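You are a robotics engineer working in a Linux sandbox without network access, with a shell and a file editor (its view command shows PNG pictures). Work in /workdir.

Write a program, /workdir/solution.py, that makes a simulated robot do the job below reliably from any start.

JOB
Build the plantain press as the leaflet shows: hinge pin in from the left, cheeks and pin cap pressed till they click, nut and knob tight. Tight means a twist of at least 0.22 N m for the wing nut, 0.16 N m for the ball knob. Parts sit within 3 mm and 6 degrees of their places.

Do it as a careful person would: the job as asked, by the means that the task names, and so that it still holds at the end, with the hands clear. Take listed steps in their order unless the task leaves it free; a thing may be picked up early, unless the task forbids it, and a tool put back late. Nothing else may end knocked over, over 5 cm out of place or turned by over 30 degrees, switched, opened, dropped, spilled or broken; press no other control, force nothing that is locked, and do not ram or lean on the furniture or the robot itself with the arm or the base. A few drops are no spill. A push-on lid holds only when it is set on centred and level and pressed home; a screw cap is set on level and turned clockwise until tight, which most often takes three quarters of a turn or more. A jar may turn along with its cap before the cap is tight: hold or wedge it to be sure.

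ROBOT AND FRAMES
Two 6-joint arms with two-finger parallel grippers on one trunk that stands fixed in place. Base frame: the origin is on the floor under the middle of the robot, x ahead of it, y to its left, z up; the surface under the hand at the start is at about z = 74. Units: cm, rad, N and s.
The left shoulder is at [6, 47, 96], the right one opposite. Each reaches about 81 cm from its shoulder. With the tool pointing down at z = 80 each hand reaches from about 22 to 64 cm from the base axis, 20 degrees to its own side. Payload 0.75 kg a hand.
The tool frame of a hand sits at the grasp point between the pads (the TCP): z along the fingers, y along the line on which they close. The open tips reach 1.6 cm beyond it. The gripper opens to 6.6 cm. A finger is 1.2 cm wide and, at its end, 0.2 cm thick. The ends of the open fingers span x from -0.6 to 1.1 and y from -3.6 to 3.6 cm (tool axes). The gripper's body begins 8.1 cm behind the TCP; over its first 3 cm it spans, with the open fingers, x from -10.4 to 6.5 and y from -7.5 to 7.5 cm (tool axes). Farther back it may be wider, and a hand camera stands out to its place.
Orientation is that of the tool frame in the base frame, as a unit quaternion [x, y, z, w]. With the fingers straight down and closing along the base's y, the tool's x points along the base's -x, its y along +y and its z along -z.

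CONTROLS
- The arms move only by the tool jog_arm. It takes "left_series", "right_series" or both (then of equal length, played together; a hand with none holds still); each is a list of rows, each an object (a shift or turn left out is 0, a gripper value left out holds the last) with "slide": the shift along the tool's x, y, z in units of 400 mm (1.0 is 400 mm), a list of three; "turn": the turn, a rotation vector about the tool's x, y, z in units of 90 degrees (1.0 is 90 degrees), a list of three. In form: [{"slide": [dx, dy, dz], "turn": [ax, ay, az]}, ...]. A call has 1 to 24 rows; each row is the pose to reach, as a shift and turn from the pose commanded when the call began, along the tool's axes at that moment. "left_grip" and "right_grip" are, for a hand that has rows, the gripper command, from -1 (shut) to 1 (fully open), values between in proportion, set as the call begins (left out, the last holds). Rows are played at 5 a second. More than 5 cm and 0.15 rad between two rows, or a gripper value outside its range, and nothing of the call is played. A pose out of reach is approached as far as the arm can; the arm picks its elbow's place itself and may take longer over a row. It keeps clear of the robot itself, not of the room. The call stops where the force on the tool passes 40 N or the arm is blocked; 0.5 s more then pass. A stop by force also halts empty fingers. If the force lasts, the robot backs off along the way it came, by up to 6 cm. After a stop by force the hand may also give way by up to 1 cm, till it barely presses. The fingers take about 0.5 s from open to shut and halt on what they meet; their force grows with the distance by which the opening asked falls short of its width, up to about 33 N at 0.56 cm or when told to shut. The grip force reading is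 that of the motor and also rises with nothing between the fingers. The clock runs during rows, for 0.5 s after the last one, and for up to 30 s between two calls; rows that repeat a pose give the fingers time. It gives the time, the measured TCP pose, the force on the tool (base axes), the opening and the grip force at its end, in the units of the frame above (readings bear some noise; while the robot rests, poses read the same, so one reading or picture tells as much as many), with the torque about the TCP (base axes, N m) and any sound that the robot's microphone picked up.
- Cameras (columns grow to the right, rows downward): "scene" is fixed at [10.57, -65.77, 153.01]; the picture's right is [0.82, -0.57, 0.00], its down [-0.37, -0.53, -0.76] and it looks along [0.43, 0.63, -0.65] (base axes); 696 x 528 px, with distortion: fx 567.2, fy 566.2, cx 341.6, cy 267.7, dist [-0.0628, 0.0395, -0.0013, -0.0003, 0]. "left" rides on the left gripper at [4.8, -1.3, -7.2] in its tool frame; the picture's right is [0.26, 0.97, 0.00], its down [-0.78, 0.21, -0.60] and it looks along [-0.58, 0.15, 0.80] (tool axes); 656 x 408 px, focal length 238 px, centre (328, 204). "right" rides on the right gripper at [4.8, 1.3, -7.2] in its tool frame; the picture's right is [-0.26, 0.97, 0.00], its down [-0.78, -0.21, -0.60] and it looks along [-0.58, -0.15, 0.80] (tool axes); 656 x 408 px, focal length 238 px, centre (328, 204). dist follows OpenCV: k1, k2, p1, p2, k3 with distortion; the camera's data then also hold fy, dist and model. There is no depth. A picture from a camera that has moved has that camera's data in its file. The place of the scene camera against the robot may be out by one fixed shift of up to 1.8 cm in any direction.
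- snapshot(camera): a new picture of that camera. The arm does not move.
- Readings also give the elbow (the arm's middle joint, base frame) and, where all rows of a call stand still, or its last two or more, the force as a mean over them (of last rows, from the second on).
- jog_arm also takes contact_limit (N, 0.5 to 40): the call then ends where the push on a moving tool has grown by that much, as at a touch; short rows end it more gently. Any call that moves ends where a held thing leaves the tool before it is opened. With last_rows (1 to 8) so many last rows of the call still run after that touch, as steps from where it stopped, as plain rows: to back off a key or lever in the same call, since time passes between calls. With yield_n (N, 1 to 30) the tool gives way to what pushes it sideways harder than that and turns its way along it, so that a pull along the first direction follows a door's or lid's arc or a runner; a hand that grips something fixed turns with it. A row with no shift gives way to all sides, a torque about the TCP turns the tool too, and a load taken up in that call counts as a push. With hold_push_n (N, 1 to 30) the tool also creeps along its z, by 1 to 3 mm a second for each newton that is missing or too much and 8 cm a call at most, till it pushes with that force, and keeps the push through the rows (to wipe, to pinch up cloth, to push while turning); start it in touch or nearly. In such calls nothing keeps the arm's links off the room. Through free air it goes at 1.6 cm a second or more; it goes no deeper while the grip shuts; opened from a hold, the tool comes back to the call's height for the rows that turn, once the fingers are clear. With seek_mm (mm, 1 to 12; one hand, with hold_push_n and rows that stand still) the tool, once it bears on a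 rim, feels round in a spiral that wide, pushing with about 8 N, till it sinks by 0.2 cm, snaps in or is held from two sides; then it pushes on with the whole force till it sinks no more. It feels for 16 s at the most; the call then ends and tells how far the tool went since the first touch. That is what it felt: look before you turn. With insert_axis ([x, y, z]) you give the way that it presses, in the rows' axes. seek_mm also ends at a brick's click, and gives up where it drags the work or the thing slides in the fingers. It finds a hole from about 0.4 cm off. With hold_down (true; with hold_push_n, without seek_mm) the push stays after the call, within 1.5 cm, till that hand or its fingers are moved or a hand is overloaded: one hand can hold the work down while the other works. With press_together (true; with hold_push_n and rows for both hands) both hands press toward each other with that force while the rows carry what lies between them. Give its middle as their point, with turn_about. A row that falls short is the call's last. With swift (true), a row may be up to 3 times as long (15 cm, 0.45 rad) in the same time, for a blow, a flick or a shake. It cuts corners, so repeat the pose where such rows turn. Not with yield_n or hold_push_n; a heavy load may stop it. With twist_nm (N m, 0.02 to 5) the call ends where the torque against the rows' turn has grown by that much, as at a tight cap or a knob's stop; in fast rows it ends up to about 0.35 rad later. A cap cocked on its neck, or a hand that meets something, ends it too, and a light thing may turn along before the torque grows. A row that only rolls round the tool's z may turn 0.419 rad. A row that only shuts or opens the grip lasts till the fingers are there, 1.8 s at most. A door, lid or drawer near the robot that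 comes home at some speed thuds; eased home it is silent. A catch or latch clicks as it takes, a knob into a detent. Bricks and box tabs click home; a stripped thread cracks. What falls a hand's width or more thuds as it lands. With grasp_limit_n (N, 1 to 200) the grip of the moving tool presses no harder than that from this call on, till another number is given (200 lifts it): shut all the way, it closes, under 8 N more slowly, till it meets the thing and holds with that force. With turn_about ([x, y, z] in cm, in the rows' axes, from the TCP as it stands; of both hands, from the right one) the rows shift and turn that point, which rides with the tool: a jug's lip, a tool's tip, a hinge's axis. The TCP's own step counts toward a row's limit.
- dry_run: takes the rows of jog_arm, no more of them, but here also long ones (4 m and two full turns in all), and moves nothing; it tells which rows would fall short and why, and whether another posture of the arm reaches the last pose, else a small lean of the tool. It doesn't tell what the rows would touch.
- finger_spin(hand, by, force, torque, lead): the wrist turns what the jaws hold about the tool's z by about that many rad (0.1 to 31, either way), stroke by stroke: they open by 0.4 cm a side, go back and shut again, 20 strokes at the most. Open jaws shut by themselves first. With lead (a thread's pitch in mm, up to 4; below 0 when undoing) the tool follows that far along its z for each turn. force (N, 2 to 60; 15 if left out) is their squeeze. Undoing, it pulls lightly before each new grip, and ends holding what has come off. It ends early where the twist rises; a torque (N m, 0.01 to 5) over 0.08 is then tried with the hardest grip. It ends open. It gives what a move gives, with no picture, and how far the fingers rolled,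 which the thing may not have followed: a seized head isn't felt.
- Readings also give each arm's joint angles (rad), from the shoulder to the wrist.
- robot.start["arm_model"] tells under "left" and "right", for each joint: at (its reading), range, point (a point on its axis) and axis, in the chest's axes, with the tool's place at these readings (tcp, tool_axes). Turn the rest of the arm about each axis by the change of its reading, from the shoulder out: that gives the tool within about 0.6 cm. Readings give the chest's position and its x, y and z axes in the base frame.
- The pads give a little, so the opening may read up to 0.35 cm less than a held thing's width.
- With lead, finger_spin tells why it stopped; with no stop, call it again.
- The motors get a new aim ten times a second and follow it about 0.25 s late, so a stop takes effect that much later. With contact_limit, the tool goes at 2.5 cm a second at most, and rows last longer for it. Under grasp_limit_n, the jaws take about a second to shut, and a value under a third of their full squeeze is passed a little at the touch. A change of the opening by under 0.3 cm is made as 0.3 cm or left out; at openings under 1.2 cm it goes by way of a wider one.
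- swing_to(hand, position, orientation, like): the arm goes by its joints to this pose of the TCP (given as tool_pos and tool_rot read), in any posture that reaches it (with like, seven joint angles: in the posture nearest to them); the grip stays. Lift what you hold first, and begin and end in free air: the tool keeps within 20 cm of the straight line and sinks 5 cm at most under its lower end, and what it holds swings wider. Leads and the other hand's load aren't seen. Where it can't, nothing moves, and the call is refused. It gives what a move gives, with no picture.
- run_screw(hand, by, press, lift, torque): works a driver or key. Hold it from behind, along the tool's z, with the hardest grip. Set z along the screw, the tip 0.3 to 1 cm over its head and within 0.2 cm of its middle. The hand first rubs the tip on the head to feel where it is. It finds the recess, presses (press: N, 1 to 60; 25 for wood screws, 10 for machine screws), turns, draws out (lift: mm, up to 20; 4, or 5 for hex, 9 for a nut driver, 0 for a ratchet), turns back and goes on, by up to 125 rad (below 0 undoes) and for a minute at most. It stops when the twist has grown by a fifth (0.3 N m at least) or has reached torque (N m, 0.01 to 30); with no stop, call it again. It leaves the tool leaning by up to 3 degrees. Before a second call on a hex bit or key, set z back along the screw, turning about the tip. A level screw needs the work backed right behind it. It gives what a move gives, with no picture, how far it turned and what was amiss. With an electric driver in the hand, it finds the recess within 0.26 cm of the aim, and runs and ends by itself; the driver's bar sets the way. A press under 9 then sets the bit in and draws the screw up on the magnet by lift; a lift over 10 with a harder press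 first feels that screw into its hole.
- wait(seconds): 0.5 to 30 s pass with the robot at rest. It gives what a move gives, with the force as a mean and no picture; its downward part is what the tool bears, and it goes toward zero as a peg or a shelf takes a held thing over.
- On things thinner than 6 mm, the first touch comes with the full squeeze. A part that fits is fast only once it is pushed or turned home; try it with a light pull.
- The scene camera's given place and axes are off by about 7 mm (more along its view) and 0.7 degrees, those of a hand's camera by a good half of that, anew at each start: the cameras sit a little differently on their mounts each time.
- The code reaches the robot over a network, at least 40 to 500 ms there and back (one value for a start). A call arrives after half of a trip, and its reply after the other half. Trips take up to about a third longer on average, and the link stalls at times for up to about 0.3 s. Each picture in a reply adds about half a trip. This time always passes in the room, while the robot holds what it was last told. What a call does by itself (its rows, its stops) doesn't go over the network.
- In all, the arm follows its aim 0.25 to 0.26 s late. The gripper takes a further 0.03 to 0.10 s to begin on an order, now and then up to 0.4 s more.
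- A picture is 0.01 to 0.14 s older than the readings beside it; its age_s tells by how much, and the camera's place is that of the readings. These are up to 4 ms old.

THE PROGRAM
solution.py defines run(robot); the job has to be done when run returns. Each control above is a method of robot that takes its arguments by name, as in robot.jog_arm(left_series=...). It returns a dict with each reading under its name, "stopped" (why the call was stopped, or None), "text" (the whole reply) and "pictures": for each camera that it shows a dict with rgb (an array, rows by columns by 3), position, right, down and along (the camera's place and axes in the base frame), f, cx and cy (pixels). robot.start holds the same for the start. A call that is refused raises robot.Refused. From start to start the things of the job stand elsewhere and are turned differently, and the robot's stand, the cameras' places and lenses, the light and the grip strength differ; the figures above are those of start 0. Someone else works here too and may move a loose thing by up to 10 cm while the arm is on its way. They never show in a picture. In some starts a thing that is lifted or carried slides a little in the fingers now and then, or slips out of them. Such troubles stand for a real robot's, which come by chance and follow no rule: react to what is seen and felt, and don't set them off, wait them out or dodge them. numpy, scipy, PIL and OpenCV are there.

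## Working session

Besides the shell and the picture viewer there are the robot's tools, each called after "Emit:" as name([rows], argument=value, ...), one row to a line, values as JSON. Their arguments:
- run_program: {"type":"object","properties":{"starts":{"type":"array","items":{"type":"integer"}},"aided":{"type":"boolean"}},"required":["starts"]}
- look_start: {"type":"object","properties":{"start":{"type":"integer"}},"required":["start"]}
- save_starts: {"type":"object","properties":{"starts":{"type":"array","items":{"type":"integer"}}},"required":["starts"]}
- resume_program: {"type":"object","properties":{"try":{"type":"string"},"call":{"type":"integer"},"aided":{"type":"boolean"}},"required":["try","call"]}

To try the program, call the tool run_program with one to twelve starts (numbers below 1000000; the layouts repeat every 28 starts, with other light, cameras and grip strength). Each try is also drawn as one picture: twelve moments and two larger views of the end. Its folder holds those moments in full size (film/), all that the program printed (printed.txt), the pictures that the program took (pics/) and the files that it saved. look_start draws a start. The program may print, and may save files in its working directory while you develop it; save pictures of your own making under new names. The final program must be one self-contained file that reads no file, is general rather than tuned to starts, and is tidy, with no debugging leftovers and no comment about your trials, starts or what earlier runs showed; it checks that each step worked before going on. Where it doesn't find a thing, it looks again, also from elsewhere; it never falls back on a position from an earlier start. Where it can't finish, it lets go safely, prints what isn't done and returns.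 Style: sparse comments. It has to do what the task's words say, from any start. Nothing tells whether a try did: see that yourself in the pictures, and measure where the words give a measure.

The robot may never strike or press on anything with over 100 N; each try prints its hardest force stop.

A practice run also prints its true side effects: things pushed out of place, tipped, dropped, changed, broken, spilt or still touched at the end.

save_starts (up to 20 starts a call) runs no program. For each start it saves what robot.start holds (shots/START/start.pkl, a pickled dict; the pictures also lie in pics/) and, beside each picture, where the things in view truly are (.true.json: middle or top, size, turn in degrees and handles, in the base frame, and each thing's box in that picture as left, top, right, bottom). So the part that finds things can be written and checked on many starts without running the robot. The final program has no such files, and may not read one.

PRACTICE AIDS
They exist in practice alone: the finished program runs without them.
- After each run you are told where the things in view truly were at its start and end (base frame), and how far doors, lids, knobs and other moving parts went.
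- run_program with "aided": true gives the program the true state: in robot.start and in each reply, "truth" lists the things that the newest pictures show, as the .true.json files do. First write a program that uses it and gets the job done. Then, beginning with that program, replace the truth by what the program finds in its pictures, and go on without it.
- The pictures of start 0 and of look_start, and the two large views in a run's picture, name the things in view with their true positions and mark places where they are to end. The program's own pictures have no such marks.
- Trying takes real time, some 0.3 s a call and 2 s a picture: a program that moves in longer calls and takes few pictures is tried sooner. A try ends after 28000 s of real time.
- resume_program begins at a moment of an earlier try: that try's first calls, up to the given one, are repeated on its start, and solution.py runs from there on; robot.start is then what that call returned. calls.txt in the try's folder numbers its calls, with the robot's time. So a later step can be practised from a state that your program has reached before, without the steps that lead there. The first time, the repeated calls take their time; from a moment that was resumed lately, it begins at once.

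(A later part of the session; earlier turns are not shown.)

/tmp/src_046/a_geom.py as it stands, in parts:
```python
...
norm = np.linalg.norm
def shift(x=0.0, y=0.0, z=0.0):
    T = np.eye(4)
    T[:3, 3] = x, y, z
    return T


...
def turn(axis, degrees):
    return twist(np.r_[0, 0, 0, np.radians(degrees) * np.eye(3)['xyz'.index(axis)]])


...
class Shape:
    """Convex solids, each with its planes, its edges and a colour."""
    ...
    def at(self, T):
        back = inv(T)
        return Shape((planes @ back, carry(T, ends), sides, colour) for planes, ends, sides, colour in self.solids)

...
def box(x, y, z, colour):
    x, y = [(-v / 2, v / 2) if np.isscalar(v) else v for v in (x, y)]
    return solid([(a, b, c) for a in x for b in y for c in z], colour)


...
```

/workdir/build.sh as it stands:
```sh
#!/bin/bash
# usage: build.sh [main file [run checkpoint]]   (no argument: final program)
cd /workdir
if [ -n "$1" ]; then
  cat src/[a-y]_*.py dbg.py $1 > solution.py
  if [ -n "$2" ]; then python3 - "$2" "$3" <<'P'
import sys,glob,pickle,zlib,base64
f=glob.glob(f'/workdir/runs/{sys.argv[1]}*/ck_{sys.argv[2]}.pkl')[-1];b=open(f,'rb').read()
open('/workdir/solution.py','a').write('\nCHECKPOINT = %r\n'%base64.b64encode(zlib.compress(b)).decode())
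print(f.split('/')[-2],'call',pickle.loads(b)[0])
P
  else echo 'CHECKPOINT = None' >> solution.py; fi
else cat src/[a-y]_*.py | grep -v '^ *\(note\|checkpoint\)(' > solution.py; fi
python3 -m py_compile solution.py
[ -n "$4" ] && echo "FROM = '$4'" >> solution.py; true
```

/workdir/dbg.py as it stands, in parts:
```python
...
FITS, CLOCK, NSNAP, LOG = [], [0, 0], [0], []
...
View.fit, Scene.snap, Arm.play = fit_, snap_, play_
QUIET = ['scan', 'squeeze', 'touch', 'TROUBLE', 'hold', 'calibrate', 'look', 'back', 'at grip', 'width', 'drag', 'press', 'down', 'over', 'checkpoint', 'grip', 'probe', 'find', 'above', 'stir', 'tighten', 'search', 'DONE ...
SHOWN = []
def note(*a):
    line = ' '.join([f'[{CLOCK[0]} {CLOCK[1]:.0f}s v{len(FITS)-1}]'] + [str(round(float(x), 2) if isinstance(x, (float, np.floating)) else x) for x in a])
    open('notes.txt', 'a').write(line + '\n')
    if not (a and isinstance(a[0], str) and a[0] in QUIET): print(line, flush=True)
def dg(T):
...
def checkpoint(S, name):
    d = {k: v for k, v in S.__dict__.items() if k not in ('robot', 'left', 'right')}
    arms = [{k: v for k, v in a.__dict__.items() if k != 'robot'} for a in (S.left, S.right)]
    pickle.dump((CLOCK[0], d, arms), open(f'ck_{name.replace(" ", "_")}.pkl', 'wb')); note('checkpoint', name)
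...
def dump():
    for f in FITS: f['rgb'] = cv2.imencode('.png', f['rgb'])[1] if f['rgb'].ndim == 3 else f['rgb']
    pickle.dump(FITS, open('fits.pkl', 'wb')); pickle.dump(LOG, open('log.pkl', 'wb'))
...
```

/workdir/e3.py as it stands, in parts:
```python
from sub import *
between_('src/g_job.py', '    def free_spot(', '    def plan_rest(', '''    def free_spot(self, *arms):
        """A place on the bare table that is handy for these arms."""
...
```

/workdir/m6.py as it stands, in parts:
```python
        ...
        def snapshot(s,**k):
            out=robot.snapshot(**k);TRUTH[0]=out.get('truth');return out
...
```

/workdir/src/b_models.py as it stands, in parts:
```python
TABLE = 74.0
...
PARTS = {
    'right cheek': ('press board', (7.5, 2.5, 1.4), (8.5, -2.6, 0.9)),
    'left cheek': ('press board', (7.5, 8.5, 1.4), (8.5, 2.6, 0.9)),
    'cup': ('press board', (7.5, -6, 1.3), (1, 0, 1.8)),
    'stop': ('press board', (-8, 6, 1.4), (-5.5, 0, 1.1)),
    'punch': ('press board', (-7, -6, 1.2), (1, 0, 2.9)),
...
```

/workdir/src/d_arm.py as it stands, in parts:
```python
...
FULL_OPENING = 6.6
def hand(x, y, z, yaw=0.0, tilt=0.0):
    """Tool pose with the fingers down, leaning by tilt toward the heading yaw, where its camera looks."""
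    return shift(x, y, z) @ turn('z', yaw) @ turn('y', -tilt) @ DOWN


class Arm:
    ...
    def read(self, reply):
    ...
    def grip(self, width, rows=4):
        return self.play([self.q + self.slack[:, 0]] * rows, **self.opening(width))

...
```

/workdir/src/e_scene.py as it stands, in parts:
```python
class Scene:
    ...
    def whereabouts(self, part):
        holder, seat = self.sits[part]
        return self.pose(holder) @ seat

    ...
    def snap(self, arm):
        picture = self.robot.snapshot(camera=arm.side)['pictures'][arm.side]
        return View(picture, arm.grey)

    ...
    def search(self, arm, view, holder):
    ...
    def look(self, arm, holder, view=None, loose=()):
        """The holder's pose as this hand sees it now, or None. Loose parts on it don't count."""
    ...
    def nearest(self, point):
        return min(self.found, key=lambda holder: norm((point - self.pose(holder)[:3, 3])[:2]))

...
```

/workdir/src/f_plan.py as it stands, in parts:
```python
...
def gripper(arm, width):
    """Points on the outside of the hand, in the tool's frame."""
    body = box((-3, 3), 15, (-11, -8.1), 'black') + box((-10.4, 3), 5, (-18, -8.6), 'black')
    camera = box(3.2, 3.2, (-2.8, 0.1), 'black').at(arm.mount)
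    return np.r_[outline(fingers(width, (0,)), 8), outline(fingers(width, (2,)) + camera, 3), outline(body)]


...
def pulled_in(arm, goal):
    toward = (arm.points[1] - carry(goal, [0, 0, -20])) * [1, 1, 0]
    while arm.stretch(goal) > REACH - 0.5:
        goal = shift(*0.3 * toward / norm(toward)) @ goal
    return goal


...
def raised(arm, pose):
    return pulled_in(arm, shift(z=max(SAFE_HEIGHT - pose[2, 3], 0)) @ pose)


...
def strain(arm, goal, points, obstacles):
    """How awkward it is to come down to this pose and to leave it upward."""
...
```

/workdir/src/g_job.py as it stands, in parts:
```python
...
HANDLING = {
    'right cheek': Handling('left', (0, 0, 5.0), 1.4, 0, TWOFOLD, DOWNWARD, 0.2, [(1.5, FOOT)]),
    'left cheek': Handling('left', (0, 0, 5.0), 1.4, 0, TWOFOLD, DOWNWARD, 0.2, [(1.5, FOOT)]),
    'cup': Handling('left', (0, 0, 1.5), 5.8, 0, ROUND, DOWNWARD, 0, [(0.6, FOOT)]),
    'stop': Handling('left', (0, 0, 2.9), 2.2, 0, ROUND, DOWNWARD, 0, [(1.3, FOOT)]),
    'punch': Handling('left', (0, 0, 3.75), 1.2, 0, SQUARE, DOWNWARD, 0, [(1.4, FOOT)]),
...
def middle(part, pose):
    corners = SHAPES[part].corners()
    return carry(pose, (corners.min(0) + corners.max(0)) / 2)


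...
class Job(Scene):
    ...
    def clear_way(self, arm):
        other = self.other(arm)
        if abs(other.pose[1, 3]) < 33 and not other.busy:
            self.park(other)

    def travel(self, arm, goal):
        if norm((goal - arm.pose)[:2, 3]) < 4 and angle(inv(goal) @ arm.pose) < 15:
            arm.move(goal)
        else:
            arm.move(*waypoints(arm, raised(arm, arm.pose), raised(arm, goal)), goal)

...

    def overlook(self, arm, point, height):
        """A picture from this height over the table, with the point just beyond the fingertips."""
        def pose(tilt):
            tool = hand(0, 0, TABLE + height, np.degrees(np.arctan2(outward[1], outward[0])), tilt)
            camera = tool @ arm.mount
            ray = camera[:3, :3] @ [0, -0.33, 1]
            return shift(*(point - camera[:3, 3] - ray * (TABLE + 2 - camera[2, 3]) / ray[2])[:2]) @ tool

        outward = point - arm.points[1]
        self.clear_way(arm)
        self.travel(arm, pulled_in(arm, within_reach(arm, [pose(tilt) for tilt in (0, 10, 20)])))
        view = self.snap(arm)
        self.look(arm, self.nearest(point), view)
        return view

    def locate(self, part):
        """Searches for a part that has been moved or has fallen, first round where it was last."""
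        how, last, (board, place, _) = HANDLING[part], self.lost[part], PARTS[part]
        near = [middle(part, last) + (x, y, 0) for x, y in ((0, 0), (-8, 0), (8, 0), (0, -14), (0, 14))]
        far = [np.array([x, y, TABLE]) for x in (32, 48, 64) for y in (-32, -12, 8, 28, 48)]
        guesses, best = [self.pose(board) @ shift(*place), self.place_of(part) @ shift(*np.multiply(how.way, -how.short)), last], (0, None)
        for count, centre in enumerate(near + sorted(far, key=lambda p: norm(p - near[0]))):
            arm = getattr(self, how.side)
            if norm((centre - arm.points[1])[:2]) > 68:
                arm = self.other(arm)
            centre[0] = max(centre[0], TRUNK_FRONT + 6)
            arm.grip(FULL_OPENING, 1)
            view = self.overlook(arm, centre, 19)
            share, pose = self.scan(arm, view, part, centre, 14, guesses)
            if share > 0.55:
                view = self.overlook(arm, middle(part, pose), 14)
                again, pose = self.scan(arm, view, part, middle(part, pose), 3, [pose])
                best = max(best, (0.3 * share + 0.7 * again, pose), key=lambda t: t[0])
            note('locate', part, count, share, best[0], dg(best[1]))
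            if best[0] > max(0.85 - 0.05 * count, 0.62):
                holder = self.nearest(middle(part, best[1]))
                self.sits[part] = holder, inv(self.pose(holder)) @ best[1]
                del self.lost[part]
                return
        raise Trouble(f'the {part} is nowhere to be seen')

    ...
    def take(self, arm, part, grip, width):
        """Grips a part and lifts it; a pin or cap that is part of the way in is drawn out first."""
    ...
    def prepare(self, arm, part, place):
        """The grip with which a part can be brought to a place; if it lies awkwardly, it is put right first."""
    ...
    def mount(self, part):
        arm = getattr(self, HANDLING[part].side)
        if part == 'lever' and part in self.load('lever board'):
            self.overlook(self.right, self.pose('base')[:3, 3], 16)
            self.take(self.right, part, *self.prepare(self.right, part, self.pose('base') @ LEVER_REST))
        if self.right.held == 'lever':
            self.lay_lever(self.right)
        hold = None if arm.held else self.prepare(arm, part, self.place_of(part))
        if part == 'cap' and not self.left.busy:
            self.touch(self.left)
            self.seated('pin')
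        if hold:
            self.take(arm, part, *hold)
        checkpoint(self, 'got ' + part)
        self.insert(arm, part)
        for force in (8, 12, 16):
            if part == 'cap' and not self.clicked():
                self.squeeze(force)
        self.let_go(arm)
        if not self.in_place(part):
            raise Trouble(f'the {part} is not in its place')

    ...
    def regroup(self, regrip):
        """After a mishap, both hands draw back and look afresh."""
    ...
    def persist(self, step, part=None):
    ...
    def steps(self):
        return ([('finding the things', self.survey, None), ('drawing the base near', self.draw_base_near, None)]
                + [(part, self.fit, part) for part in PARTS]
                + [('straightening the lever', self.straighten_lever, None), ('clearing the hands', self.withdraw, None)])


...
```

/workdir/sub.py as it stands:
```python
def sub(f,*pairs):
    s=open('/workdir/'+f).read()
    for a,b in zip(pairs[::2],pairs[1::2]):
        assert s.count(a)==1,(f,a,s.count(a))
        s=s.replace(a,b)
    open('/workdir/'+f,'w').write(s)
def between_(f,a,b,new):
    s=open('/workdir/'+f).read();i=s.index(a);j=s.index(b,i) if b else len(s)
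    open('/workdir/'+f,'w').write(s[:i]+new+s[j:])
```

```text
truly, at the start (base frame, cm): press base middle [57.8, 11.0, 75.2], turned -87.0 degrees; lever stop middle [38.8, 40.6, 77.7], turned -84.0 degrees; cup mould middle [55.5, 30.2, 76.6], turned -84.0 degrees; punch middle [41.1, 28.7, 78.8], turned -84.0 degrees; press lever middle [54.2, -18.8, 78.1], turned -84.0 degrees; hinge pin middle [46.6, 38.3, 76.8], turned 6.0 degrees; thick washer middle [45.6, -11.2, 76.3], turned -84.0 degrees; hinge cheek middle [54.0, 44.7, 79.4], turned -84.0 degrees; hinge cheek middle [54.6, 38.7, 79.4], turned -84.0 degrees; pin cap middle [44.9, -4.7, 76.2], turned 6.0 degrees; wing nut middle [53.1, -5.4, 76.3], turned -84.0 degrees; ball knob middle [60.7, -6.1, 77.7], turned -84.0 degrees; press board middle [47.4, 35.4, 75.4], turned -84.0 degrees; lever board middle [53.7, -11.3, 75.4], turned -84.0 degrees
truly, at the end (base frame, cm): press base middle [36.5, 8.0, 75.2], turned -89.0 degrees; cup mould middle [37.5, 8.0, 77.1], turned 148.0 degrees; punch middle [51.6, 51.2, 77.7], turned -91.0 degrees; press lever middle [54.1, -18.9, 78.1], turned -84.0 degrees; hinge pin middle [46.6, 38.3, 76.8], turned 6.0 degrees; thick washer middle [51.0, -42.6, 74.2], turned -147.0 degrees; hinge cheek middle [54.0, 44.7, 79.4], turned -84.0 degrees; hinge cheek middle [54.6, 38.7, 79.4], turned -84.0 degrees; pin cap middle [40.0, -42.6, 75.0], turned 87.0 degrees; wing nut middle [53.0, -5.4, 76.3], turned -84.0 degrees; ball knob middle [60.6, -6.1, 77.7], turned -84.0 degrees; lever board middle [53.7, -11.4, 75.4], turned -84.0 degrees; press board middle [47.4, 35.4, 75.4], turned -84.0 degrees
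0.32] [-3.6 -4.3  7.9]
[139 300s v35] locate cap 0 1.0 1.02 [ 26.97 -16.05  74.68   0.01  -0.11  92.52]
[139 300s v35] LOCATED cap (array([ 27.9, -16. ,  74.7]), 'z', array([-0., -0.,  1.]), 'yaw 93') TRUTH [[[27.2, -16.4, 75.0], -90.0, 90]]
[154 344s v38] RESULT cap True
[165 365s v41]  ROBOT jog_arm ['heard: thud']
[165 365s v41] DROPPED punch [40.65 22.11 87.84]
[174 386s v43] locate punch 0 0.94 1.01 [ 42.56  19.62  75.93  84.98 -10.69  55.75]
[174 386s v43] LOCATED punch (array([44.2, 16.4, 76.5]), 'z', array([ 0.45, -0.88,  0.15]), 'yaw 68') TRUTH [[[44.0, 15.7, 76.5], -145.0, 82]]
[174 386s v43] turning punch 3.33 left [  43.85   17.07   76.99  -84.45 -137.51  -15.65] 4.43 -21
[189 416s v46] rest punch 1.44 [28.   22.   74.    0.06  0.08 11.46] [ 28.17  22.32  76.73 117.14  67.63 -67.39]
[195 434s v47] put [ 0.13 -0.19  0.03 -0.58 -0.15  0.07] [-2.5  1.6  5.8]
[203 458s v49] locate punch 0 0.92 0.96 [28.31 21.89 74.14 -0.72 -0.28 21.18]
[203 458s v49] LOCATED punch (array([28.3, 21.9, 77.8]), 'z', array([-0.01,  0.01,  1.  ]), 'yaw 21') TRUTH [[[28.1, 21.5, 77.7], -166.0, 0]]
[221 498s v52] RESULT punch True
[233 524s v55]  ROBOT jog_arm ['heard: thud']
[233 524s v55] DROPPED cup [43.27 15.04 90.01]
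[242 540s v57] locate cup 0 0.87 1.0 [  48.03   20.61   76.38 -177.16   -9.96   -1.93]
[242 540s v57] LOCATED cup (array([48.1, 20.7, 75.1]), 'z', array([ 0.02,  0.05, -1.  ]), 'yaw -52') TRUTH [[[47.8, 20.0, 75.3], 104.0, 180]]
[242 540s v57] turning cup 18.71 left [  48.02   21.01   75.79 -134.19  119.97    0.  ] 5.88 0
[253 566s v60] rest cup 14.88 [ 27.98  22.03  76.65 -76.21 163.04  -1.96] [ 28.26  21.77  75.87  61.56 169.14  -0.  ]
[261 587s v61] put [ 0.   -0.09  0.01  0.3  -0.01  0.14] [-0.7  2.4  4. ]
[268 598s v63] locate cup 0 1.04 1.05 [ 28.16  21.96  76.6  -75.47 162.09   0.39]
[268 598s v63] LOCATED cup (array([28.2, 22. , 75.3]), 'z', array([ 0.02,  0.01, -1.  ]), 'yaw 23') TRUTH [[[28.0, 21.6, 75.3], -32.0, 180]]
[268 598s v63] turning cup 46.12 left [  28.69   22.58   75.65   62.08 -133.32   19.57] 5.85 None
[283 632s v66] rest cup 42.29 [ 28.78  23.28  76.7   78.21  45.17 -98.71] [ 28.3   22.47  77.81 112.01  64.67 -72.74]
[290 655s v67] put [ 0.07  0.03  0.    0.24 -0.32  0.01] [-1.   0.3  4.1]
[298 673s v69] locate cup 0 0.98 0.99 [29.41 26.62 73.96 -0.   -0.4   6.39]
[298 673s v69] LOCATED cup (array([29.4, 26.6, 75.3]), 'z', array([-0.01, -0.  ,  1.  ]), 'yaw 6') TRUTH [[[29.3, 26.2, 75.3], 173.0, 0]]
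[329 720s v78] RESULT cup True

start 9: the program ran to its end; ended at 1893 s after 835 calls; force stops 0; side effects: none; picture: runs/058_start9/film.png
truly, at the start (base frame, cm): press base middle [55.2, 8.9, 75.2], turned -89.0 degrees; lever stop middle [48.8, 36.6, 77.7], turned -80.0 degrees; cup mould middle [66.2, 27.7, 76.6], turned -80.0 degrees; punch middle [52.0, 25.0, 78.8], turned -80.0 degrees; press lever middle [48.2, -22.6, 78.1], turned -117.0 degrees; hinge pin middle [56.7, 34.9, 76.8], turned 10.0 degrees; thick washer middle [45.2, -11.5, 76.3], turned -117.0 degrees; hinge cheek middle [63.6, 41.9, 79.4], turned -80.0 degrees; hinge cheek middle [64.7, 36.0, 79.4], turned -80.0 degrees; pin cap middle [48.1, -5.7, 76.2], turned -26.0 degrees; wing nut middle [54.6, -10.7, 76.3], turned -117.0 degrees; ball knob middle [60.7, -15.4, 77.7], turned -117.0 degrees; lever board middle [51.9, -16.0, 75.4], turned -117.0 degrees
truly, at the end (base frame, cm): press base middle [36.1, 8.5, 75.2], turned -90.0 degrees; lever stop middle [30.6, 8.3, 78.7], turned 149.0 degrees; cup mould middle [66.1, 27.7, 76.6], turned -79.0 degrees; punch middle [50.9, 22.9, 78.8], turned -80.0 degrees; press lever middle [48.2, -22.6, 78.1], turned -117.0 degrees; hinge pin middle [51.6, 52.0, 74.7], turned -93.0 degrees; thick washer middle [45.2, -11.5, 76.3], turned -117.0 degrees; hinge cheek middle [53.5, 27.5, 77.4], turned -130.0 degrees; hinge cheek middle [64.5, 36.1, 79.4], turned -79.0 degrees; pin cap middle [43.9, -42.1, 74.9], turned 159.0 degrees; wing nut middle [54.6, -10.7, 76.3], turned -117.0 degrees; ball knob middle [60.6, -15.4, 77.7], turned -117.0 degrees; lever board middle [51.9, -16.0, 75.4], turned -117.0 degrees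; press board middle [57.6, 32.2, 75.4], turned -79.0 degrees
]
[642 1460s v164] turning left cheek 7.4 left [  42.89    5.67   79.32    6.61 -172.88    0.4 ] 1.64 -7
Trouble: the fingers have missed the left cheek
[660 1505s v168] locate left cheek 0 0.85 0.76 [  37.67    4.83   78.54 -126.78    1.44  127.21]
[665 1518s v170] locate left cheek 1 0.8 0.81 [38.85  5.68 76.6  -5.02 -0.55 -0.17]
[665 1518s v170] LOCATED left cheek (array([38.8,  6. , 80.6]), 'z', array([-0.01,  0.09,  1.  ]), 'yaw -0') TRUTH [[[53.5, 27.5, 77.4], -130.0, 63], [[64.5, 36.1, 79.4], -79.0, 0]]
Trouble: the left cheek is not where it was
[679 1554s v173] locate left cheek 0 0.77 0.84 [39.35  5.13 77.04 68.86 67.14 71.64]
[684 1570s v175] locate left cheek 1 0.99 0.84 [39.35  5.13 77.04 68.86 67.14 71.64]
[684 1570s v175] LOCATED left cheek (array([43.4,  5.1, 77.2]), 'z', array([1.  , 0.  , 0.04]), 'yaw 92') TRUTH [[[53.5, 27.5, 77.4], -130.0, 63], [[64.5, 36.1, 79.4], -79.0, 0]]
[684 1570s v175] turning left cheek 17.2 left [ 44.67   5.15  78.12  -0.33 180.     0.  ] 4.39 0
Trouble: the fingers have missed the left cheek
[709 1628s v179] locate left cheek 0 0.81 0.89 [ 41.56   5.26  76.39   1.29   8.09 174.02]
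[709 1628s v179] LOCATED left cheek (array([41.6,  5.6, 80.4]), 'z', array([0.02, 0.09, 1.  ]), 'yaw 174') TRUTH [[[53.5, 27.5, 77.4], -130.0, 63], [[64.5, 36.1, 79.4], -79.0, 0]]
Trouble: the fingers have missed the left cheek
[717 1644s v181] RESULT left cheek False
[732 1678s v184]  ROBOT jog_arm ['heard: thud']
[732 1678s v184] DROPPED stop [36.63 17.59 88.93]
[741 1698s v186] locate stop 0 0.74 0.76 [ 37.65  23.69  75.14  10.   123.13 121.65]
[746 1713s v188] locate stop 1 0.72 0.76 [ 37.65  23.69  75.14  10.   123.13 121.65]
[751 1727s v190] locate stop 2 0.71 0.78 [38.59 29.61 75.17 91.15 -7.2  -6.82]
[751 1727s v190] LOCATED stop (array([38.2, 27.3, 75.1]), 'z', array([-0.15, -0.99, -0.02]), 'yaw -9') TRUTH [[[37.8, 26.0, 75.1], -9.0, 90]]
[751 1727s v190] turning stop 4.22 left [  38.03   26.04   75.74 -120.87 -103.41  -30.14] 2.19 -28
[761 1753s v193] rest stop 2.49 [ 35.83  23.93  74.04   2.3    3.51 110.08] [ 35.39  23.84  77.77 -20.91 118.57  12.07]
[768 1774s v194] put [-0.15 -0.01 -0.29  0.16  0.32 -0.02] [ 0.1 -1.5 -0.6]
[776 1795s v196] locate stop 0 0.94 0.93 [ 36.07  24.1   73.72  -2.92  -0.65 110.32]
[776 1795s v196] LOCATED stop (array([36. , 24.1, 76.1]), 'z', array([-0.04,  0.02,  1.  ]), 'yaw 110') TRUTH [[[36.0, 24.0, 76.3], 179.0, 180]]
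Trouble: the stop is not in its place
[835 1893s v215] RESULT stop True

start 10: the program ran to its end; ended at 1279 s after 600 calls; force stops 0; side effects: none; picture: runs/058_start10/film.png
truly, at the start (base frame, cm): press base middle [54.9, 12.4, 75.2], turned -88.0 degrees; lever stop middle [43.7, 40.3, 77.7], turned -81.0 degrees; cup mould middle [61.0, 31.0, 76.6], turned -81.0 degrees; punch middle [46.7, 28.6, 78.8], turned -81.0 degrees; press lever middle [53.7, -20.2, 78.1], turned -66.0 degrees; hinge pin middle [51.6, 38.5, 76.8], turned 9.0 degrees; thick washer middle [43.3, -15.7, 76.3], turned -66.0 degrees; hinge cheek middle [58.6, 45.3, 79.4], turned -81.0 degrees; hinge cheek middle [59.6, 39.4, 79.4], turned -81.0 degrees; pin cap middle [40.6, -9.7, 76.2], turned 25.0 degrees; wing nut middle [48.5, -7.8, 76.3], turned -66.0 degrees; ball knob middle [56.0, -6.1, 77.7], turned -66.0 degrees; lever board middle [51.0, -13.3, 75.4], turned -66.0 degrees; press board middle [52.6, 35.7, 75.4], turned -81.0 degrees
truly, at the end (base frame, cm): press base middle [37.2, 9.3, 75.2], turned -90.0 degrees; cup mould middle [38.2, 9.2, 77.1], turned 23.0 degrees; punch middle [51.7, 51.9, 77.7], turned -90.0 degrees; press lever middle [52.4, -20.7, 78.1], turned -63.0 degrees; thick washer middle [44.5, -10.2, 75.4], turned 8.0 degrees; hinge cheek middle [58.6, 45.4, 79.4], turned -81.0 degrees; hinge cheek middle [59.5, 39.4, 79.4], turned -81.0 degrees; pin cap middle [45.1, -42.7, 74.9], turned 82.0 degrees; wing nut middle [46.6, -8.7, 76.3], turned -63.0 degrees; ball knob middle [53.8, -6.6, 77.7], turned -58.0 degrees; lever board middle [49.3, -14.0, 75.4], turned -62.0 degrees; press board middle [52.5, 35.8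, 75.4], turned -81.0 degrees
57]
[441 945s v111] put [ 0.28 -0.02  0.01 -0.1  -0.37 -0.24] [-1.   0.1  3.8]
[449 966s v113] locate punch 0 0.93 0.99 [ 32.06  24.03  74.05   0.    -1.06 -27.14]
[449 966s v113] LOCATED punch (array([32. , 24. , 77.7]), 'z', array([-0.02,  0.  ,  1.  ]), 'yaw -27') TRUTH [[[32.1, 23.7, 77.7], -125.0, 0]]
Trouble: the punch is not where it was
[463 994s v117] locate punch 0 0.95 0.92 [26.26 23.53 74.03 -1.19 -0.46 57.28]
[463 994s v117] LOCATED punch (array([26.2, 23.6, 77.6]), 'z', array([-0.02,  0.01,  1.  ]), 'yaw 57') TRUTH [[[26.3, 23.3, 77.7], -124.0, 0]]
[477 1028s v120] RESULT punch True
[489 1054s v123]  ROBOT jog_arm ['heard: thud']
[489 1054s v123] DROPPED cup [45.19 16.31 89.72]
[498 1069s v125] locate cup 0 0.87 0.96 [ 42.68  19.15  76.24 177.22  16.03  10.99]
[498 1069s v125] LOCATED cup (array([42.8, 19.1, 75. ]), 'z', array([ 0.13, -0.02, -0.99]), 'yaw 153') TRUTH [[[42.8, 19.0, 75.3], 38.0, 180]]
[498 1069s v125] turning cup 17.05 left [ 42.93  18.8   75.65 115.13 138.37  -0.  ] 6.03 0
[509 1092s v128] rest cup 14.38 [ 31.85  24.06  76.88 170.4   45.45   7.32] [ 32.2   23.6   76.07  90.   155.88  -0.  ]
[514 1104s v129] put [-0.04  0.03  0.17 -0.2   0.02  0.32] [-1.9  1.6  1.9]
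[521 1115s v131] locate cup 0 0.99 1.0 [ 31.91  23.89  76.26 170.51  45.02   9.82]
[521 1115s v131] LOCATED cup (array([32.1, 23.9, 75. ]), 'z', array([ 0.12, -0.03, -0.99]), 'yaw 124') TRUTH [[[32.0, 23.7, 75.3], 56.0, 180]]
[521 1115s v131] turning cup 45.76 left [  32.78   24.24   75.38   37.48 -140.83   11.82] 5.99 None
[531 1142s v134] rest cup 48.63 [ 32.4   25.34  77.03  60.17 -77.49  57.18] [ 32.12  24.57  77.73  99.84  83.77 -57.64]
[538 1163s v135] put [-0.02 -0.17  0.1  -0.1   0.64 -0.01] [-3.3  1.3  7.7]
[546 1180s v137] locate cup 0 1.0 1.02 [ 32.68  24.97  76.92  60.2  -74.49  59.26]
[546 1180s v137] LOCATED cup (array([32.4, 23.7, 76.9]), 'z', array([-0.22, -0.98, -0.  ]), 'yaw 77') TRUTH [[[32.5, 23.4, 76.9], -13.0, 90]]
[546 1180s v137] turning cup 1.99 left [  32.17   22.74   77.46 -120.15  -95.96  -37.88] 5.84 None
[557 1202s v140] rest cup 0.72 [32.   24.   74.    0.    0.   79.22] [ 32.03  24.7   76.36 105.33  88.38 -51.92]
[563 1219s v141] put [-0.07 -0.23  0.14 -0.35  0.72 -0.22] [-2.9  1.9  7.8]
[571 1236s v143] locate cup 0 1.04 1.0 [32.07 23.97 73.87 -0.11 -0.63 79.69]
[571 1236s v143] LOCATED cup (array([32.1, 24. , 75.2]), 'z', array([-0.01, -0.01,  1.  ]), 'yaw 80') TRUTH [[[32.2, 23.6, 75.3], 43.0, 0]]
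[600 1278s v152] RESULT cup True

start 11: the program ran to its end; ended at 1245 s after 613 calls; force stops 0; side effects: none; picture: runs/058_start11/film.png
truly, at the start (base frame, cm): press base middle [52.1, 11.1, 75.2], turned -82.0 degrees; lever stop middle [46.2, 40.7, 77.7], turned -90.0 degrees; cup mould middle [61.7, 28.7, 76.6], turned -90.0 degrees; punch middle [47.2, 28.7, 78.8], turned -90.0 degrees; press lever middle [53.3, -18.3, 78.1], turned -92.0 degrees; hinge pin middle [53.6, 37.6, 76.8], turned 0.0 degrees; thick washer middle [46.0, -9.5, 76.3], turned -92.0 degrees; hinge cheek middle [61.7, 43.2, 79.4], turned -90.0 degrees; hinge cheek middle [61.7, 37.2, 79.4], turned -90.0 degrees; pin cap middle [46.2, -3.0, 76.2], turned -2.0 degrees; wing nut middle [54.1, -4.8, 76.3], turned -92.0 degrees; ball knob middle [61.6, -6.6, 77.7], turned -92.0 degrees; lever board middle [53.9, -10.8, 75.4], turned -92.0 degrees; press board middle [54.2, 34.7, 75.4], turned -90.0 degrees
truly, at the end (base frame, cm): press base middle [36.8, 9.8, 75.2], turned -83.0 degrees; lever stop middle [31.4, 8.8, 78.7], turned 27.0 degrees; cup mould middle [62.0, 28.7, 76.6], turned -90.0 degrees; punch middle [47.5, 28.7, 78.8], turned -90.0 degrees; press lever middle [52.9, -18.7, 78.1], turned -91.0 degrees; hinge pin middle [54.1, 37.6, 76.8], turned 180.0 degrees; thick washer middle [45.4, -10.0, 76.3], turned -91.0 degrees; hinge cheek middle [62.0, 43.2, 79.4], turned -90.0 degrees; hinge cheek middle [49.4, 21.0, 75.4], turned -90.0 degrees; pin cap middle [45.5, -3.5, 76.2], turned 180.0 degrees; wing nut middle [28.8, -5.3, 74.8], turned 104.0 degrees; ball knob middle [48.8, -42.1, 76.5], turned 155.0 degrees; lever board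 middle [53.3, -11.2, 75.4], turned -91.0 degrees; press board middle [54.5, 34.7, 75.4], turned -90.0 degrees
each
Trouble: the nut lies out of reach
Trouble: the nut lies out of reach
[228 555s v54] RESULT nut False
[241 580s v57]  ROBOT jog_arm ['heard: thud']
[241 580s v57] DROPPED right cheek [57.04 33.41 86.98]
[250 600s v59] locate right cheek 0 0.84 0.87 [ 54.15  34.29  74.93   3.39   2.99 -10.69]
[250 600s v59] LOCATED right cheek (array([54.3, 34. , 78.9]), 'z', array([ 0.05, -0.06,  1.  ]), 'yaw -11') TRUTH [[[61.7, 43.2, 79.4], -90.0, 0], [[56.1, 33.3, 78.4], -101.0, 60]]
Trouble: the right cheek is not in its place
Trouble: the right cheek has not clicked
Trouble: the right cheek has not clicked
Trouble: the right cheek has not clicked
Trouble: the right cheek has not clicked
Trouble: the right cheek has not clicked
[427 909s v87] RESULT right cheek False
[445 943s v90]  ROBOT jog_arm ['heard: thud']
[445 943s v90] DROPPED stop [44.09 34.01 89.61]
[454 958s v92] locate stop 0 0.75 0.81 [ 43.23  35.33  75.16  71.19 -59.19 -62.83]
[459 969s v94] locate stop 1 0.74 0.81 [ 43.23  35.33  75.16  71.19 -59.19 -62.83]
[459 969s v94] LOCATED stop (array([40.9, 34.9, 75.3]), 'z', array([-0.98, -0.18,  0.06]), 'yaw -79') TRUTH [[[40.7, 34.7, 75.9], -86.0, 116]]
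[459 969s v94] turning stop 9.18 left [ 40.03  34.74  76.22 -12.68 137.52   4.87] 2.19 42
[475 1000s v97] rest stop 11.64 [32.17 24.86 74.18 17.28 -1.97 -9.94] [  32.21   24.76   77.19   88.8  -105.83   39.54]
[481 1016s v98] put [ 0.31 -0.09 -0.24  0.04 -0.48  0.13] [ 0.9 -0.1  0.4]
[489 1039s v100] locate stop 0 0.7 0.78 [ 30.73  17.2   74.92  13.9  121.38 119.5 ]
[494 1050s v102] locate stop 1 0.72 0.78 [ 30.73  17.2   74.92  13.9  121.38 119.5 ]
[499 1062s v104] locate stop 2 0.65 0.78 [ 30.73  17.2   74.92  13.9  121.38 119.5 ]
[499 1062s v104] LOCATED stop (array([31.3, 19.5, 74.9]), 'z', array([ 0.23,  0.97, -0.02]), 'yaw 167') TRUTH [[[31.5, 20.6, 75.1], -14.0, 90]]
[499 1062s v104] turning stop 4.21 left [ 31.49  20.47  75.71 110.65  87.97 -50.43] 2.19 None
[510 1085s v107] rest stop 0.0 [  32.01   24.01   74.      0.43    0.2  -129.92] [  32.72   23.33   77.52  -51.07 -140.32  -14.61]
[516 1102s v108] put [-0.02  0.06 -0.32 -0.01  0.01  0.31] [0.2 0.  0.1]
[523 1118s v110] locate stop 0 0.89 0.93 [  32.06   23.93   73.7     2.96   -3.36 -129.95]
[523 1118s v110] LOCATED stop (array([31.9, 24. , 76. ]), 'z', array([-0.06,  0.02,  1.  ]), 'yaw -130') TRUTH [[[32.2, 23.7, 76.3], 30.0, 180]]
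Trouble: the stop is not in its place
Trouble: the stop is not in its place
[613 1245s v139] RESULT stop True
```

```bash
cd /workdir
for s in 0 1 2 3 4 5 6 7 8 9 10 11; do echo -n "$s: "; grep -h "RESULT\|SETUP" runs/058_start$s/notes.txt | sed 's/^\[[0-9]* [0-9]*s //; s/\] RESULT//' | tr '\n' ';'; echo; done; ls runs/058_start1/pics | head -8; ls runs/058_start1/pics | wc -l
python3 - <<'E'
import re
for s in range(12):
    L=open(f'/workdir/runs/058_start{s}/notes.txt').read().splitlines();first=False
    for l in L:
        if 'DROPPED' in l: first=True;d=re.search(r'v(\d+)',l).group(1)
        if 'LOCATED' in l and first:
            first=False;print(s,'v'+d,re.sub(r'array|[()\[\]\',]| +(?= )','',l.split('s ',1)[1]).replace('LOCATED','')[:170])
E
```

```text
0: v134 washer False;v135] SETUP the cap is not where it was;v152 cap True;v177 punch True;v306 cup False;
1: v34 cap True;v42 pin True;v65 left cheek True;v130 stop False;
2: v30 knob True;v61 nut False;v81 punch True;v99 pin True;
3: v29 knob True;v51 nut False;v87 right cheek False;v107 stop True;
4: v34 knob True;v50 nut False;v70 punch True;v82 pin True;
5: v27 washer True;v63 cap True;v78 punch True;v92 cup True;
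6: v24 washer True;v32 cap True;v52 punch True;v78 cup True;
7: v23 knob True;v31 nut True;v64 right cheek False;v88 stop True;
8: v24 washer True;v38 cap True;v52 punch True;v78 cup True;
9: v135 cap True;v144 pin True;v181 left cheek False;v215 stop True;
10: v78 washer False;v80] SETUP the fingers have missed the cap;v101 cap True;v120 punch True;v152 cup True;
11: v34 knob True;v54 nut False;v87 right cheek False;v139 stop True;
000_left.json
000_left.png
000_right.json
000_right.png
000_scene.json
000_scene.png
005_right.json
005_right.png
268
0 v19 v24  washer 40.7 -2.7 75.4 z -0.04 -0.03 1.  yaw -1 TRUTH 40.0 -2.3 76.5 -104.0 61
0 v155 v168  punch 36.6 51.9 75.9 z -0.73 -0.56 -0.38 yaw -81 TRUTH 35.7 52.0 75.8 96.0 113
0 v180 v201  cup None TRUTH 27.6 71.6 1.3 37.0 180
1 v18 v31  cap  29.8 -34.2 75.  z -0.03 -0.02 1.  yaw 121 TRUTH 29.8 -34.4 75.0 -59.0 90
1 v37 v39  pin 50.5 13.8 74.3 z -0.01 -0.07 1.  yaw 20 TRUTH 50.1 13.6 74.7 -158.0 94
1 v45 v49  left cheek 50.1 38.5 77.4 z -0.99 -0.1  0.02 yaw -174 TRUTH 49.9 38.3 77.4 -84.0 90 61.7 40.8 79.4 -76.0 0
1 v68 v74  stop 43.1 23.1 76.4 z -0.03 -0.18 0.98 yaw 12 TRUTH 43.2 23.3 75.1 -147.0 90
2 v19 v21  knob 30.1 2.2 77.9 z  0.7  -0.69 0.2  yaw 46 TRUTH 30.4 2.3 78.1 -96.0 77
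2 v41 v56  nut 77.7 -0.7 74.9 z -0.48 -0.88 0.04 yaw -119 TRUTH 17.5 -9.0 74.9 19.0 90
2 v64 v66  punch 51.7 27.4 77.  z  0.79 0.48 -0.38 yaw 97 TRUTH 52.0 27.4 77.0 -38.0 113
2 v84 v96  pin 52.8 25.9 75.5 z  0.  -0.11 0.99 yaw -17 TRUTH 53.0 25.8 75.7 135.0 96
3 v18 v20  knob 53.1 0.3 75.6 z -0.96 0.17 0.22 yaw -99 TRUTH 51.7 1.1 75.7 91.0 78
3 v32 v46  nut 75.7 3.5 74.9 z  0.39 -0.92 0.01 yaw -67 TRUTH 43.6 -10.0 76.4 -40.0 65
3 v54 v58  right cheek 44.7 10.3 80.3 z -0.01 0.08 1.  yaw 89 TRUTH 69.9 44.4 79.4 -72.0 0 64.1 15.8 74.7 41.0 90
3 v90 v92  stop 55.6 28.8 76.3 z -0.95 -0.3  0.01 yaw -72 TRUTH 54.9 28.5 76.3 -73.0 91
4 v17 v19  knob 60.3 -3.4 76.8 z 0.92 0.34 0.21 yaw 110 TRUTH 60.7 -3.9 76.9 -74.0 77
4 v37 v45  nut 60.3 -0.  74.8 z 0.02 0.02 1.  yaw -52 TRUTH 59.5 0.7 75.0 46.0 82
4 v53 v55  punch 47.5 15.8 76.2 z  0.67 -0.75 0.01 yaw 85 TRUTH 47.5 16.0 76.2 -138.0 90
4 v73 v79  pin 41.2 28.5 75.8 z  0.05 -0.02 1.  yaw 50 TRUTH 41.1 28.6 75.6 48.0 90
5 v20 v24  washer 41.7 -3.3 74.2 z -0.02 0.04 1.  yaw 8 TRUTH 41.9 -3.5 74.9 22.0 29
5 v30 v33  cap 36.6 6.5 77.1 z  0.13 -0.99 -0.07 yaw 6 TRUTH 37.3 7.0 75.8 -45.0 90
5 v66 v69  punch 31.6 16.4 76.2 z -0.02 -1.  0.02 yaw -20 TRUTH 31.9 16.3 76.2 -1.0 90
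5 v81 v83  cup 65.2 29.2 76.5 z 0.  0.01 1.  yaw 19 TRUTH 65.5 29.1 76.5 -78.0 0
6 v19 v21  washer 40.3 -5.5 75.5 z -0.01 -0.04 1.  yaw 11 TRUTH 40.1 -5.6 75.4 -83.0 0
6 v27 v29  cap  44.8 -11.3 76.  z -0.01 0.01 1.  yaw 20 TRUTH 44.5 -11.3 76.2 20.0 90
6 v35 v37  punch 50.1 13.7 76.4 z  0.65 -0.76 0.02 yaw 65 TRUTH 49.9 13.4 76.2 -141.0 90
6 v55 v57  cup 39.5 19.4 75.8 z  0.12 0.19 -0.97 yaw -71 TRUTH 39.4 19.2 75.9 -101.0 166
7 v18 v20  knob  59.5 -11.1 77.7 z -0.02 -0.01 1.  yaw -16 TRUTH 59.3 -11.1 77.7 -105.0 0
7 v26 v28  nut 38.1 -8.7 75.  z -0.01 -0.06 1.  yaw -76 TRUTH 37.9 -8.6 75.1 14.0 0
7 v34 v37  right cheek 46.  8.5 78.2 z  0.05 1.  -0.08 yaw 87 TRUTH 63.1 42.2 79.4 -74.0 0 55.9 4.8 74.7 69.0 90
7 v67 v73  stop 49.4 32.2 76.2 z  0.99 -0.17 -0.01 yaw 80 TRUTH 49.5 32.2 76.3 -100.0 90
8 v19 v21  washer 45.1 -7.5 75.5 z -0.  -0.01 1.  yaw 6 TRUTH 44.2 -7.9 75.4 -83.0 0
8 v27 v29  cap  43.  -11.6 76.  z  0.11 -0.99 -0.01 yaw 11 TRUTH 42.0 -12.0 76.1 -83.0 0
8 v41 v43  punch 44.2 16.4 76.5 z  0.45 -0.88 0.15 yaw 68 TRUTH 44.0 15.7 76.5 -145.0 82
8 v55 v57  cup 48.1 20.7 75.1 z  0.02 0.05 -1.  yaw -52 TRUTH 47.8 20.0 75.3 104.0 180
9 v19 v21  cap 52.4 0.2 74.5 z 0.06 0.04 1.  yaw 126 TRUTH 51.9 0.0 74.9 -70.0 180
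9 v138 v141  pin 57.7 33.4 76.  z  0.03 -0.02 1.  yaw 4 TRUTH 57.1 33.2 77.1 173.0 100
9 v147 v155  left cheek 45.4 8.  77.  z  0.01 -1.  -0.04 yaw 3 TRUTH 53.5 27.5 77.4 -130.0 63 64.5 36.1 79.4 -79.0 0
9 v184 v190  stop 38.2 27.3 75.1 z -0.15 -0.99 -0.02 yaw -9 TRUTH 37.8 26.0 75.1 -9.0 90
10 v18 v31  washer 57.1 -6.8 75.4 z -0.03 -0.02 1.  yaw 26 TRUTH 42.1 -10.3 76.3 -68.0 50
10 v104 v107  punch 47.3 17.2 77.  z  0.27 -0.9  0.33 yaw -10 TRUTH 47.3 17.0 76.9 -119.0 65
10 v123 v125  cup 42.8 19.1 75.  z  0.13 -0.02 -0.99 yaw 153 TRUTH 42.8 19.0 75.3 38.0 180
11 v17 v19  knob 56.1 3.4 75.6 z -0.83 0.51 0.25 yaw -121 TRUTH 55.6 2.8 76.0 -148.0 103
11 v37 v49  nut 71.8 11.6 74.9 z  0.54 -0.84 -0.01 yaw -55 TRUTH 28.8 -5.3 74.8 104.0 124
11 v57 v59  right cheek 54.3 34.  78.9 z  0.05 -0.06 1.  yaw -11 TRUTH 61.7 43.2 79.4 -90.0 0 56.1 33.3 78.4 -101.0 60
11 v90 v94  stop 40.9 34.9 75.3 z -0.98 -0.18 0.06 yaw -79 TRUTH 40.7 34.7 75.9 -86.0 116
```

```bash
cd /workdir; cat > e4.py <<'E'
from sub import *
between_('src/g_job.py', '    def overlook(', '    def locate(', '''    def overlook(self, arm, point, heights, aside=0, stray=Shape()):
        """A picture from the first of these heights that has room, with the point just short of the fingertips."""
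        def pose(height, yaw, tilt):
            tool = hand(0, 0, TABLE + height, np.degrees(np.arctan2(outward[1], outward[0])) + yaw, tilt)
            camera = tool @ arm.mount
            ray = camera[:3, :3] @ [0, -0.33, 1]
            return shift(*(point - camera[:3, 3] - ray * (TABLE + 2 - camera[2, 3]) / ray[2])[:2]) @ tool

        outward, points, obstacles = point - arm.points[1], gripper(arm, arm.width), self.obstacles(None, point) + stray
        poses = [pose(height, yaw, tilt) for height in heights for yaw in (aside, aside / 2, 0) for tilt in (0, 10, 20)]
        goal = next((T for T in poses if strain(arm, shift(z=-1) @ T, points, obstacles) < 5), pulled_in(arm, poses[-1]))
        self.clear_way(arm)
        self.travel(arm, goal)
        view = self.snap(arm)
        self.look(arm, self.nearest(point), view)
        return view

''')
sub('src/g_job.py', "self.overlook(arm, centre, 19)", "self.overlook(arm, centre, [19])", "self.overlook(arm, middle(part, pose), 14)", "self.overlook(arm, middle(part, pose), [14])",
"self.pose('base')[:3, 3], 16)", "self.pose('base')[:3, 3], [16])")
sub('dbg.py', "if not (a and isinstance(a[0], str) and a[0] in QUIET): print(line, flush=True)",
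 "if a and isinstance(a[0], str) and (a[0] in LOUD or a[0].startswith('Traceback')) or 'force on the tool' in line: print(line[:200], flush=True)")
between_('dbg.py', "QUIET = [", "SHOWN", "LOUD = ['FAIL', 'GAVE UP', 'RESULT']\n")
E
python3 e4.py; cat > m7.py <<'E'
NAME={'right cheek':'hinge cheek','left cheek':'hinge cheek','cup':'cup mould','stop':'stop','punch':'punch','pin':'hinge pin','cap':'pin cap','washer':'washer','nut':'wing nut','knob':'ball knob','lever':'press lever'}
def main(robot):
    rng=np.random.default_rng(int(abs(robot.start['left_tool_pos'][0])*1000)+1)
    S=Job(robot)
    for name,step,part in S.steps()[:2]: assert S.persist(step,part)
    checkpoint(S,'ready');cases=[]
    def truth(part):
        ts=[t for t in robot.snapshot(camera='scene')['truth'] if NAME[part] in t['name']]
        if not ts: ts=[t for t in robot.snapshot(camera=arm.side)['truth'] if NAME[part] in t['name']]
        if 'cheek' in part and len(ts)>1:
            o=middle(part,S.whereabouts(other));ts=[max(ts,key=lambda t:norm(t['centre']-o))]
        return ts[0] if ts else None
    cheek,other=list(rng.permutation(['right cheek','left cheek']))
    parts=[str(cheek),'stop','nut','washer','cap']+[str(rng.choice(['pin','punch','cup'])),'knob'];other=str(other)
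    for part in parts:
        arm=getattr(S,HANDLING[part].side);place=S.pose('base')@shift(*PARTS[part][2])
        try:
            S.take(arm,part,*S.prepare(arm,part,place))
            s=rng.uniform(0.05,0.8);T=arm.pose;T=shift(*(s*(place-T)[:2,3]))@T@turn('y',rng.uniform(-10,10))
            S.travel(arm,raised(arm,T));last=arm.pose@arm.in_hand;arm.held=None;arm.grip(FULL_OPENING,12)
        except Trouble as e:
            note('SETUP',e);S.sits.pop(part,None);arm.grip(FULL_OPENING);S.regroup(False);continue
        try:
            S.overlook(arm,middle(part,last),[19]);views=[len(FITS)-1];t=truth(part)
            if t is None or t['centre'][2]<70 or t['centre'][0]<20: note('RESULT',part,'gone',t and t['centre']);continue
            p=np.array(t['centre'])
            if norm((p-arm.points[1])[:2])>68: arm=S.other(arm);arm.grip(FULL_OPENING,1)
            if norm((p-middle(part,last))[:2])>9:
                S.overlook(arm,p+[*rng.uniform(-5,5,2),0],[19]);views.append(len(FITS)-1)
            stray=box(4,4,(TABLE,t['foot_top_z'][1]),'oak').at(shift(*p[:2]))
            for aside in (50,-50):
                S.overlook(arm,p+[*rng.uniform(-.5,.5,2),0],(8,11,14),aside,stray);views.append(len(FITS)-1)
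            cases.append(dict(part=part,truth=truth(part) or t,last=last,views=views));note('CASE',part,t['centre'],t['tilt'])
        except Trouble as e: note('SETUP',e);S.regroup(False)
    pickle.dump(cases,open('cases.pkl','wb'))
E
./build.sh m7.py
```

```text
(no output)
```

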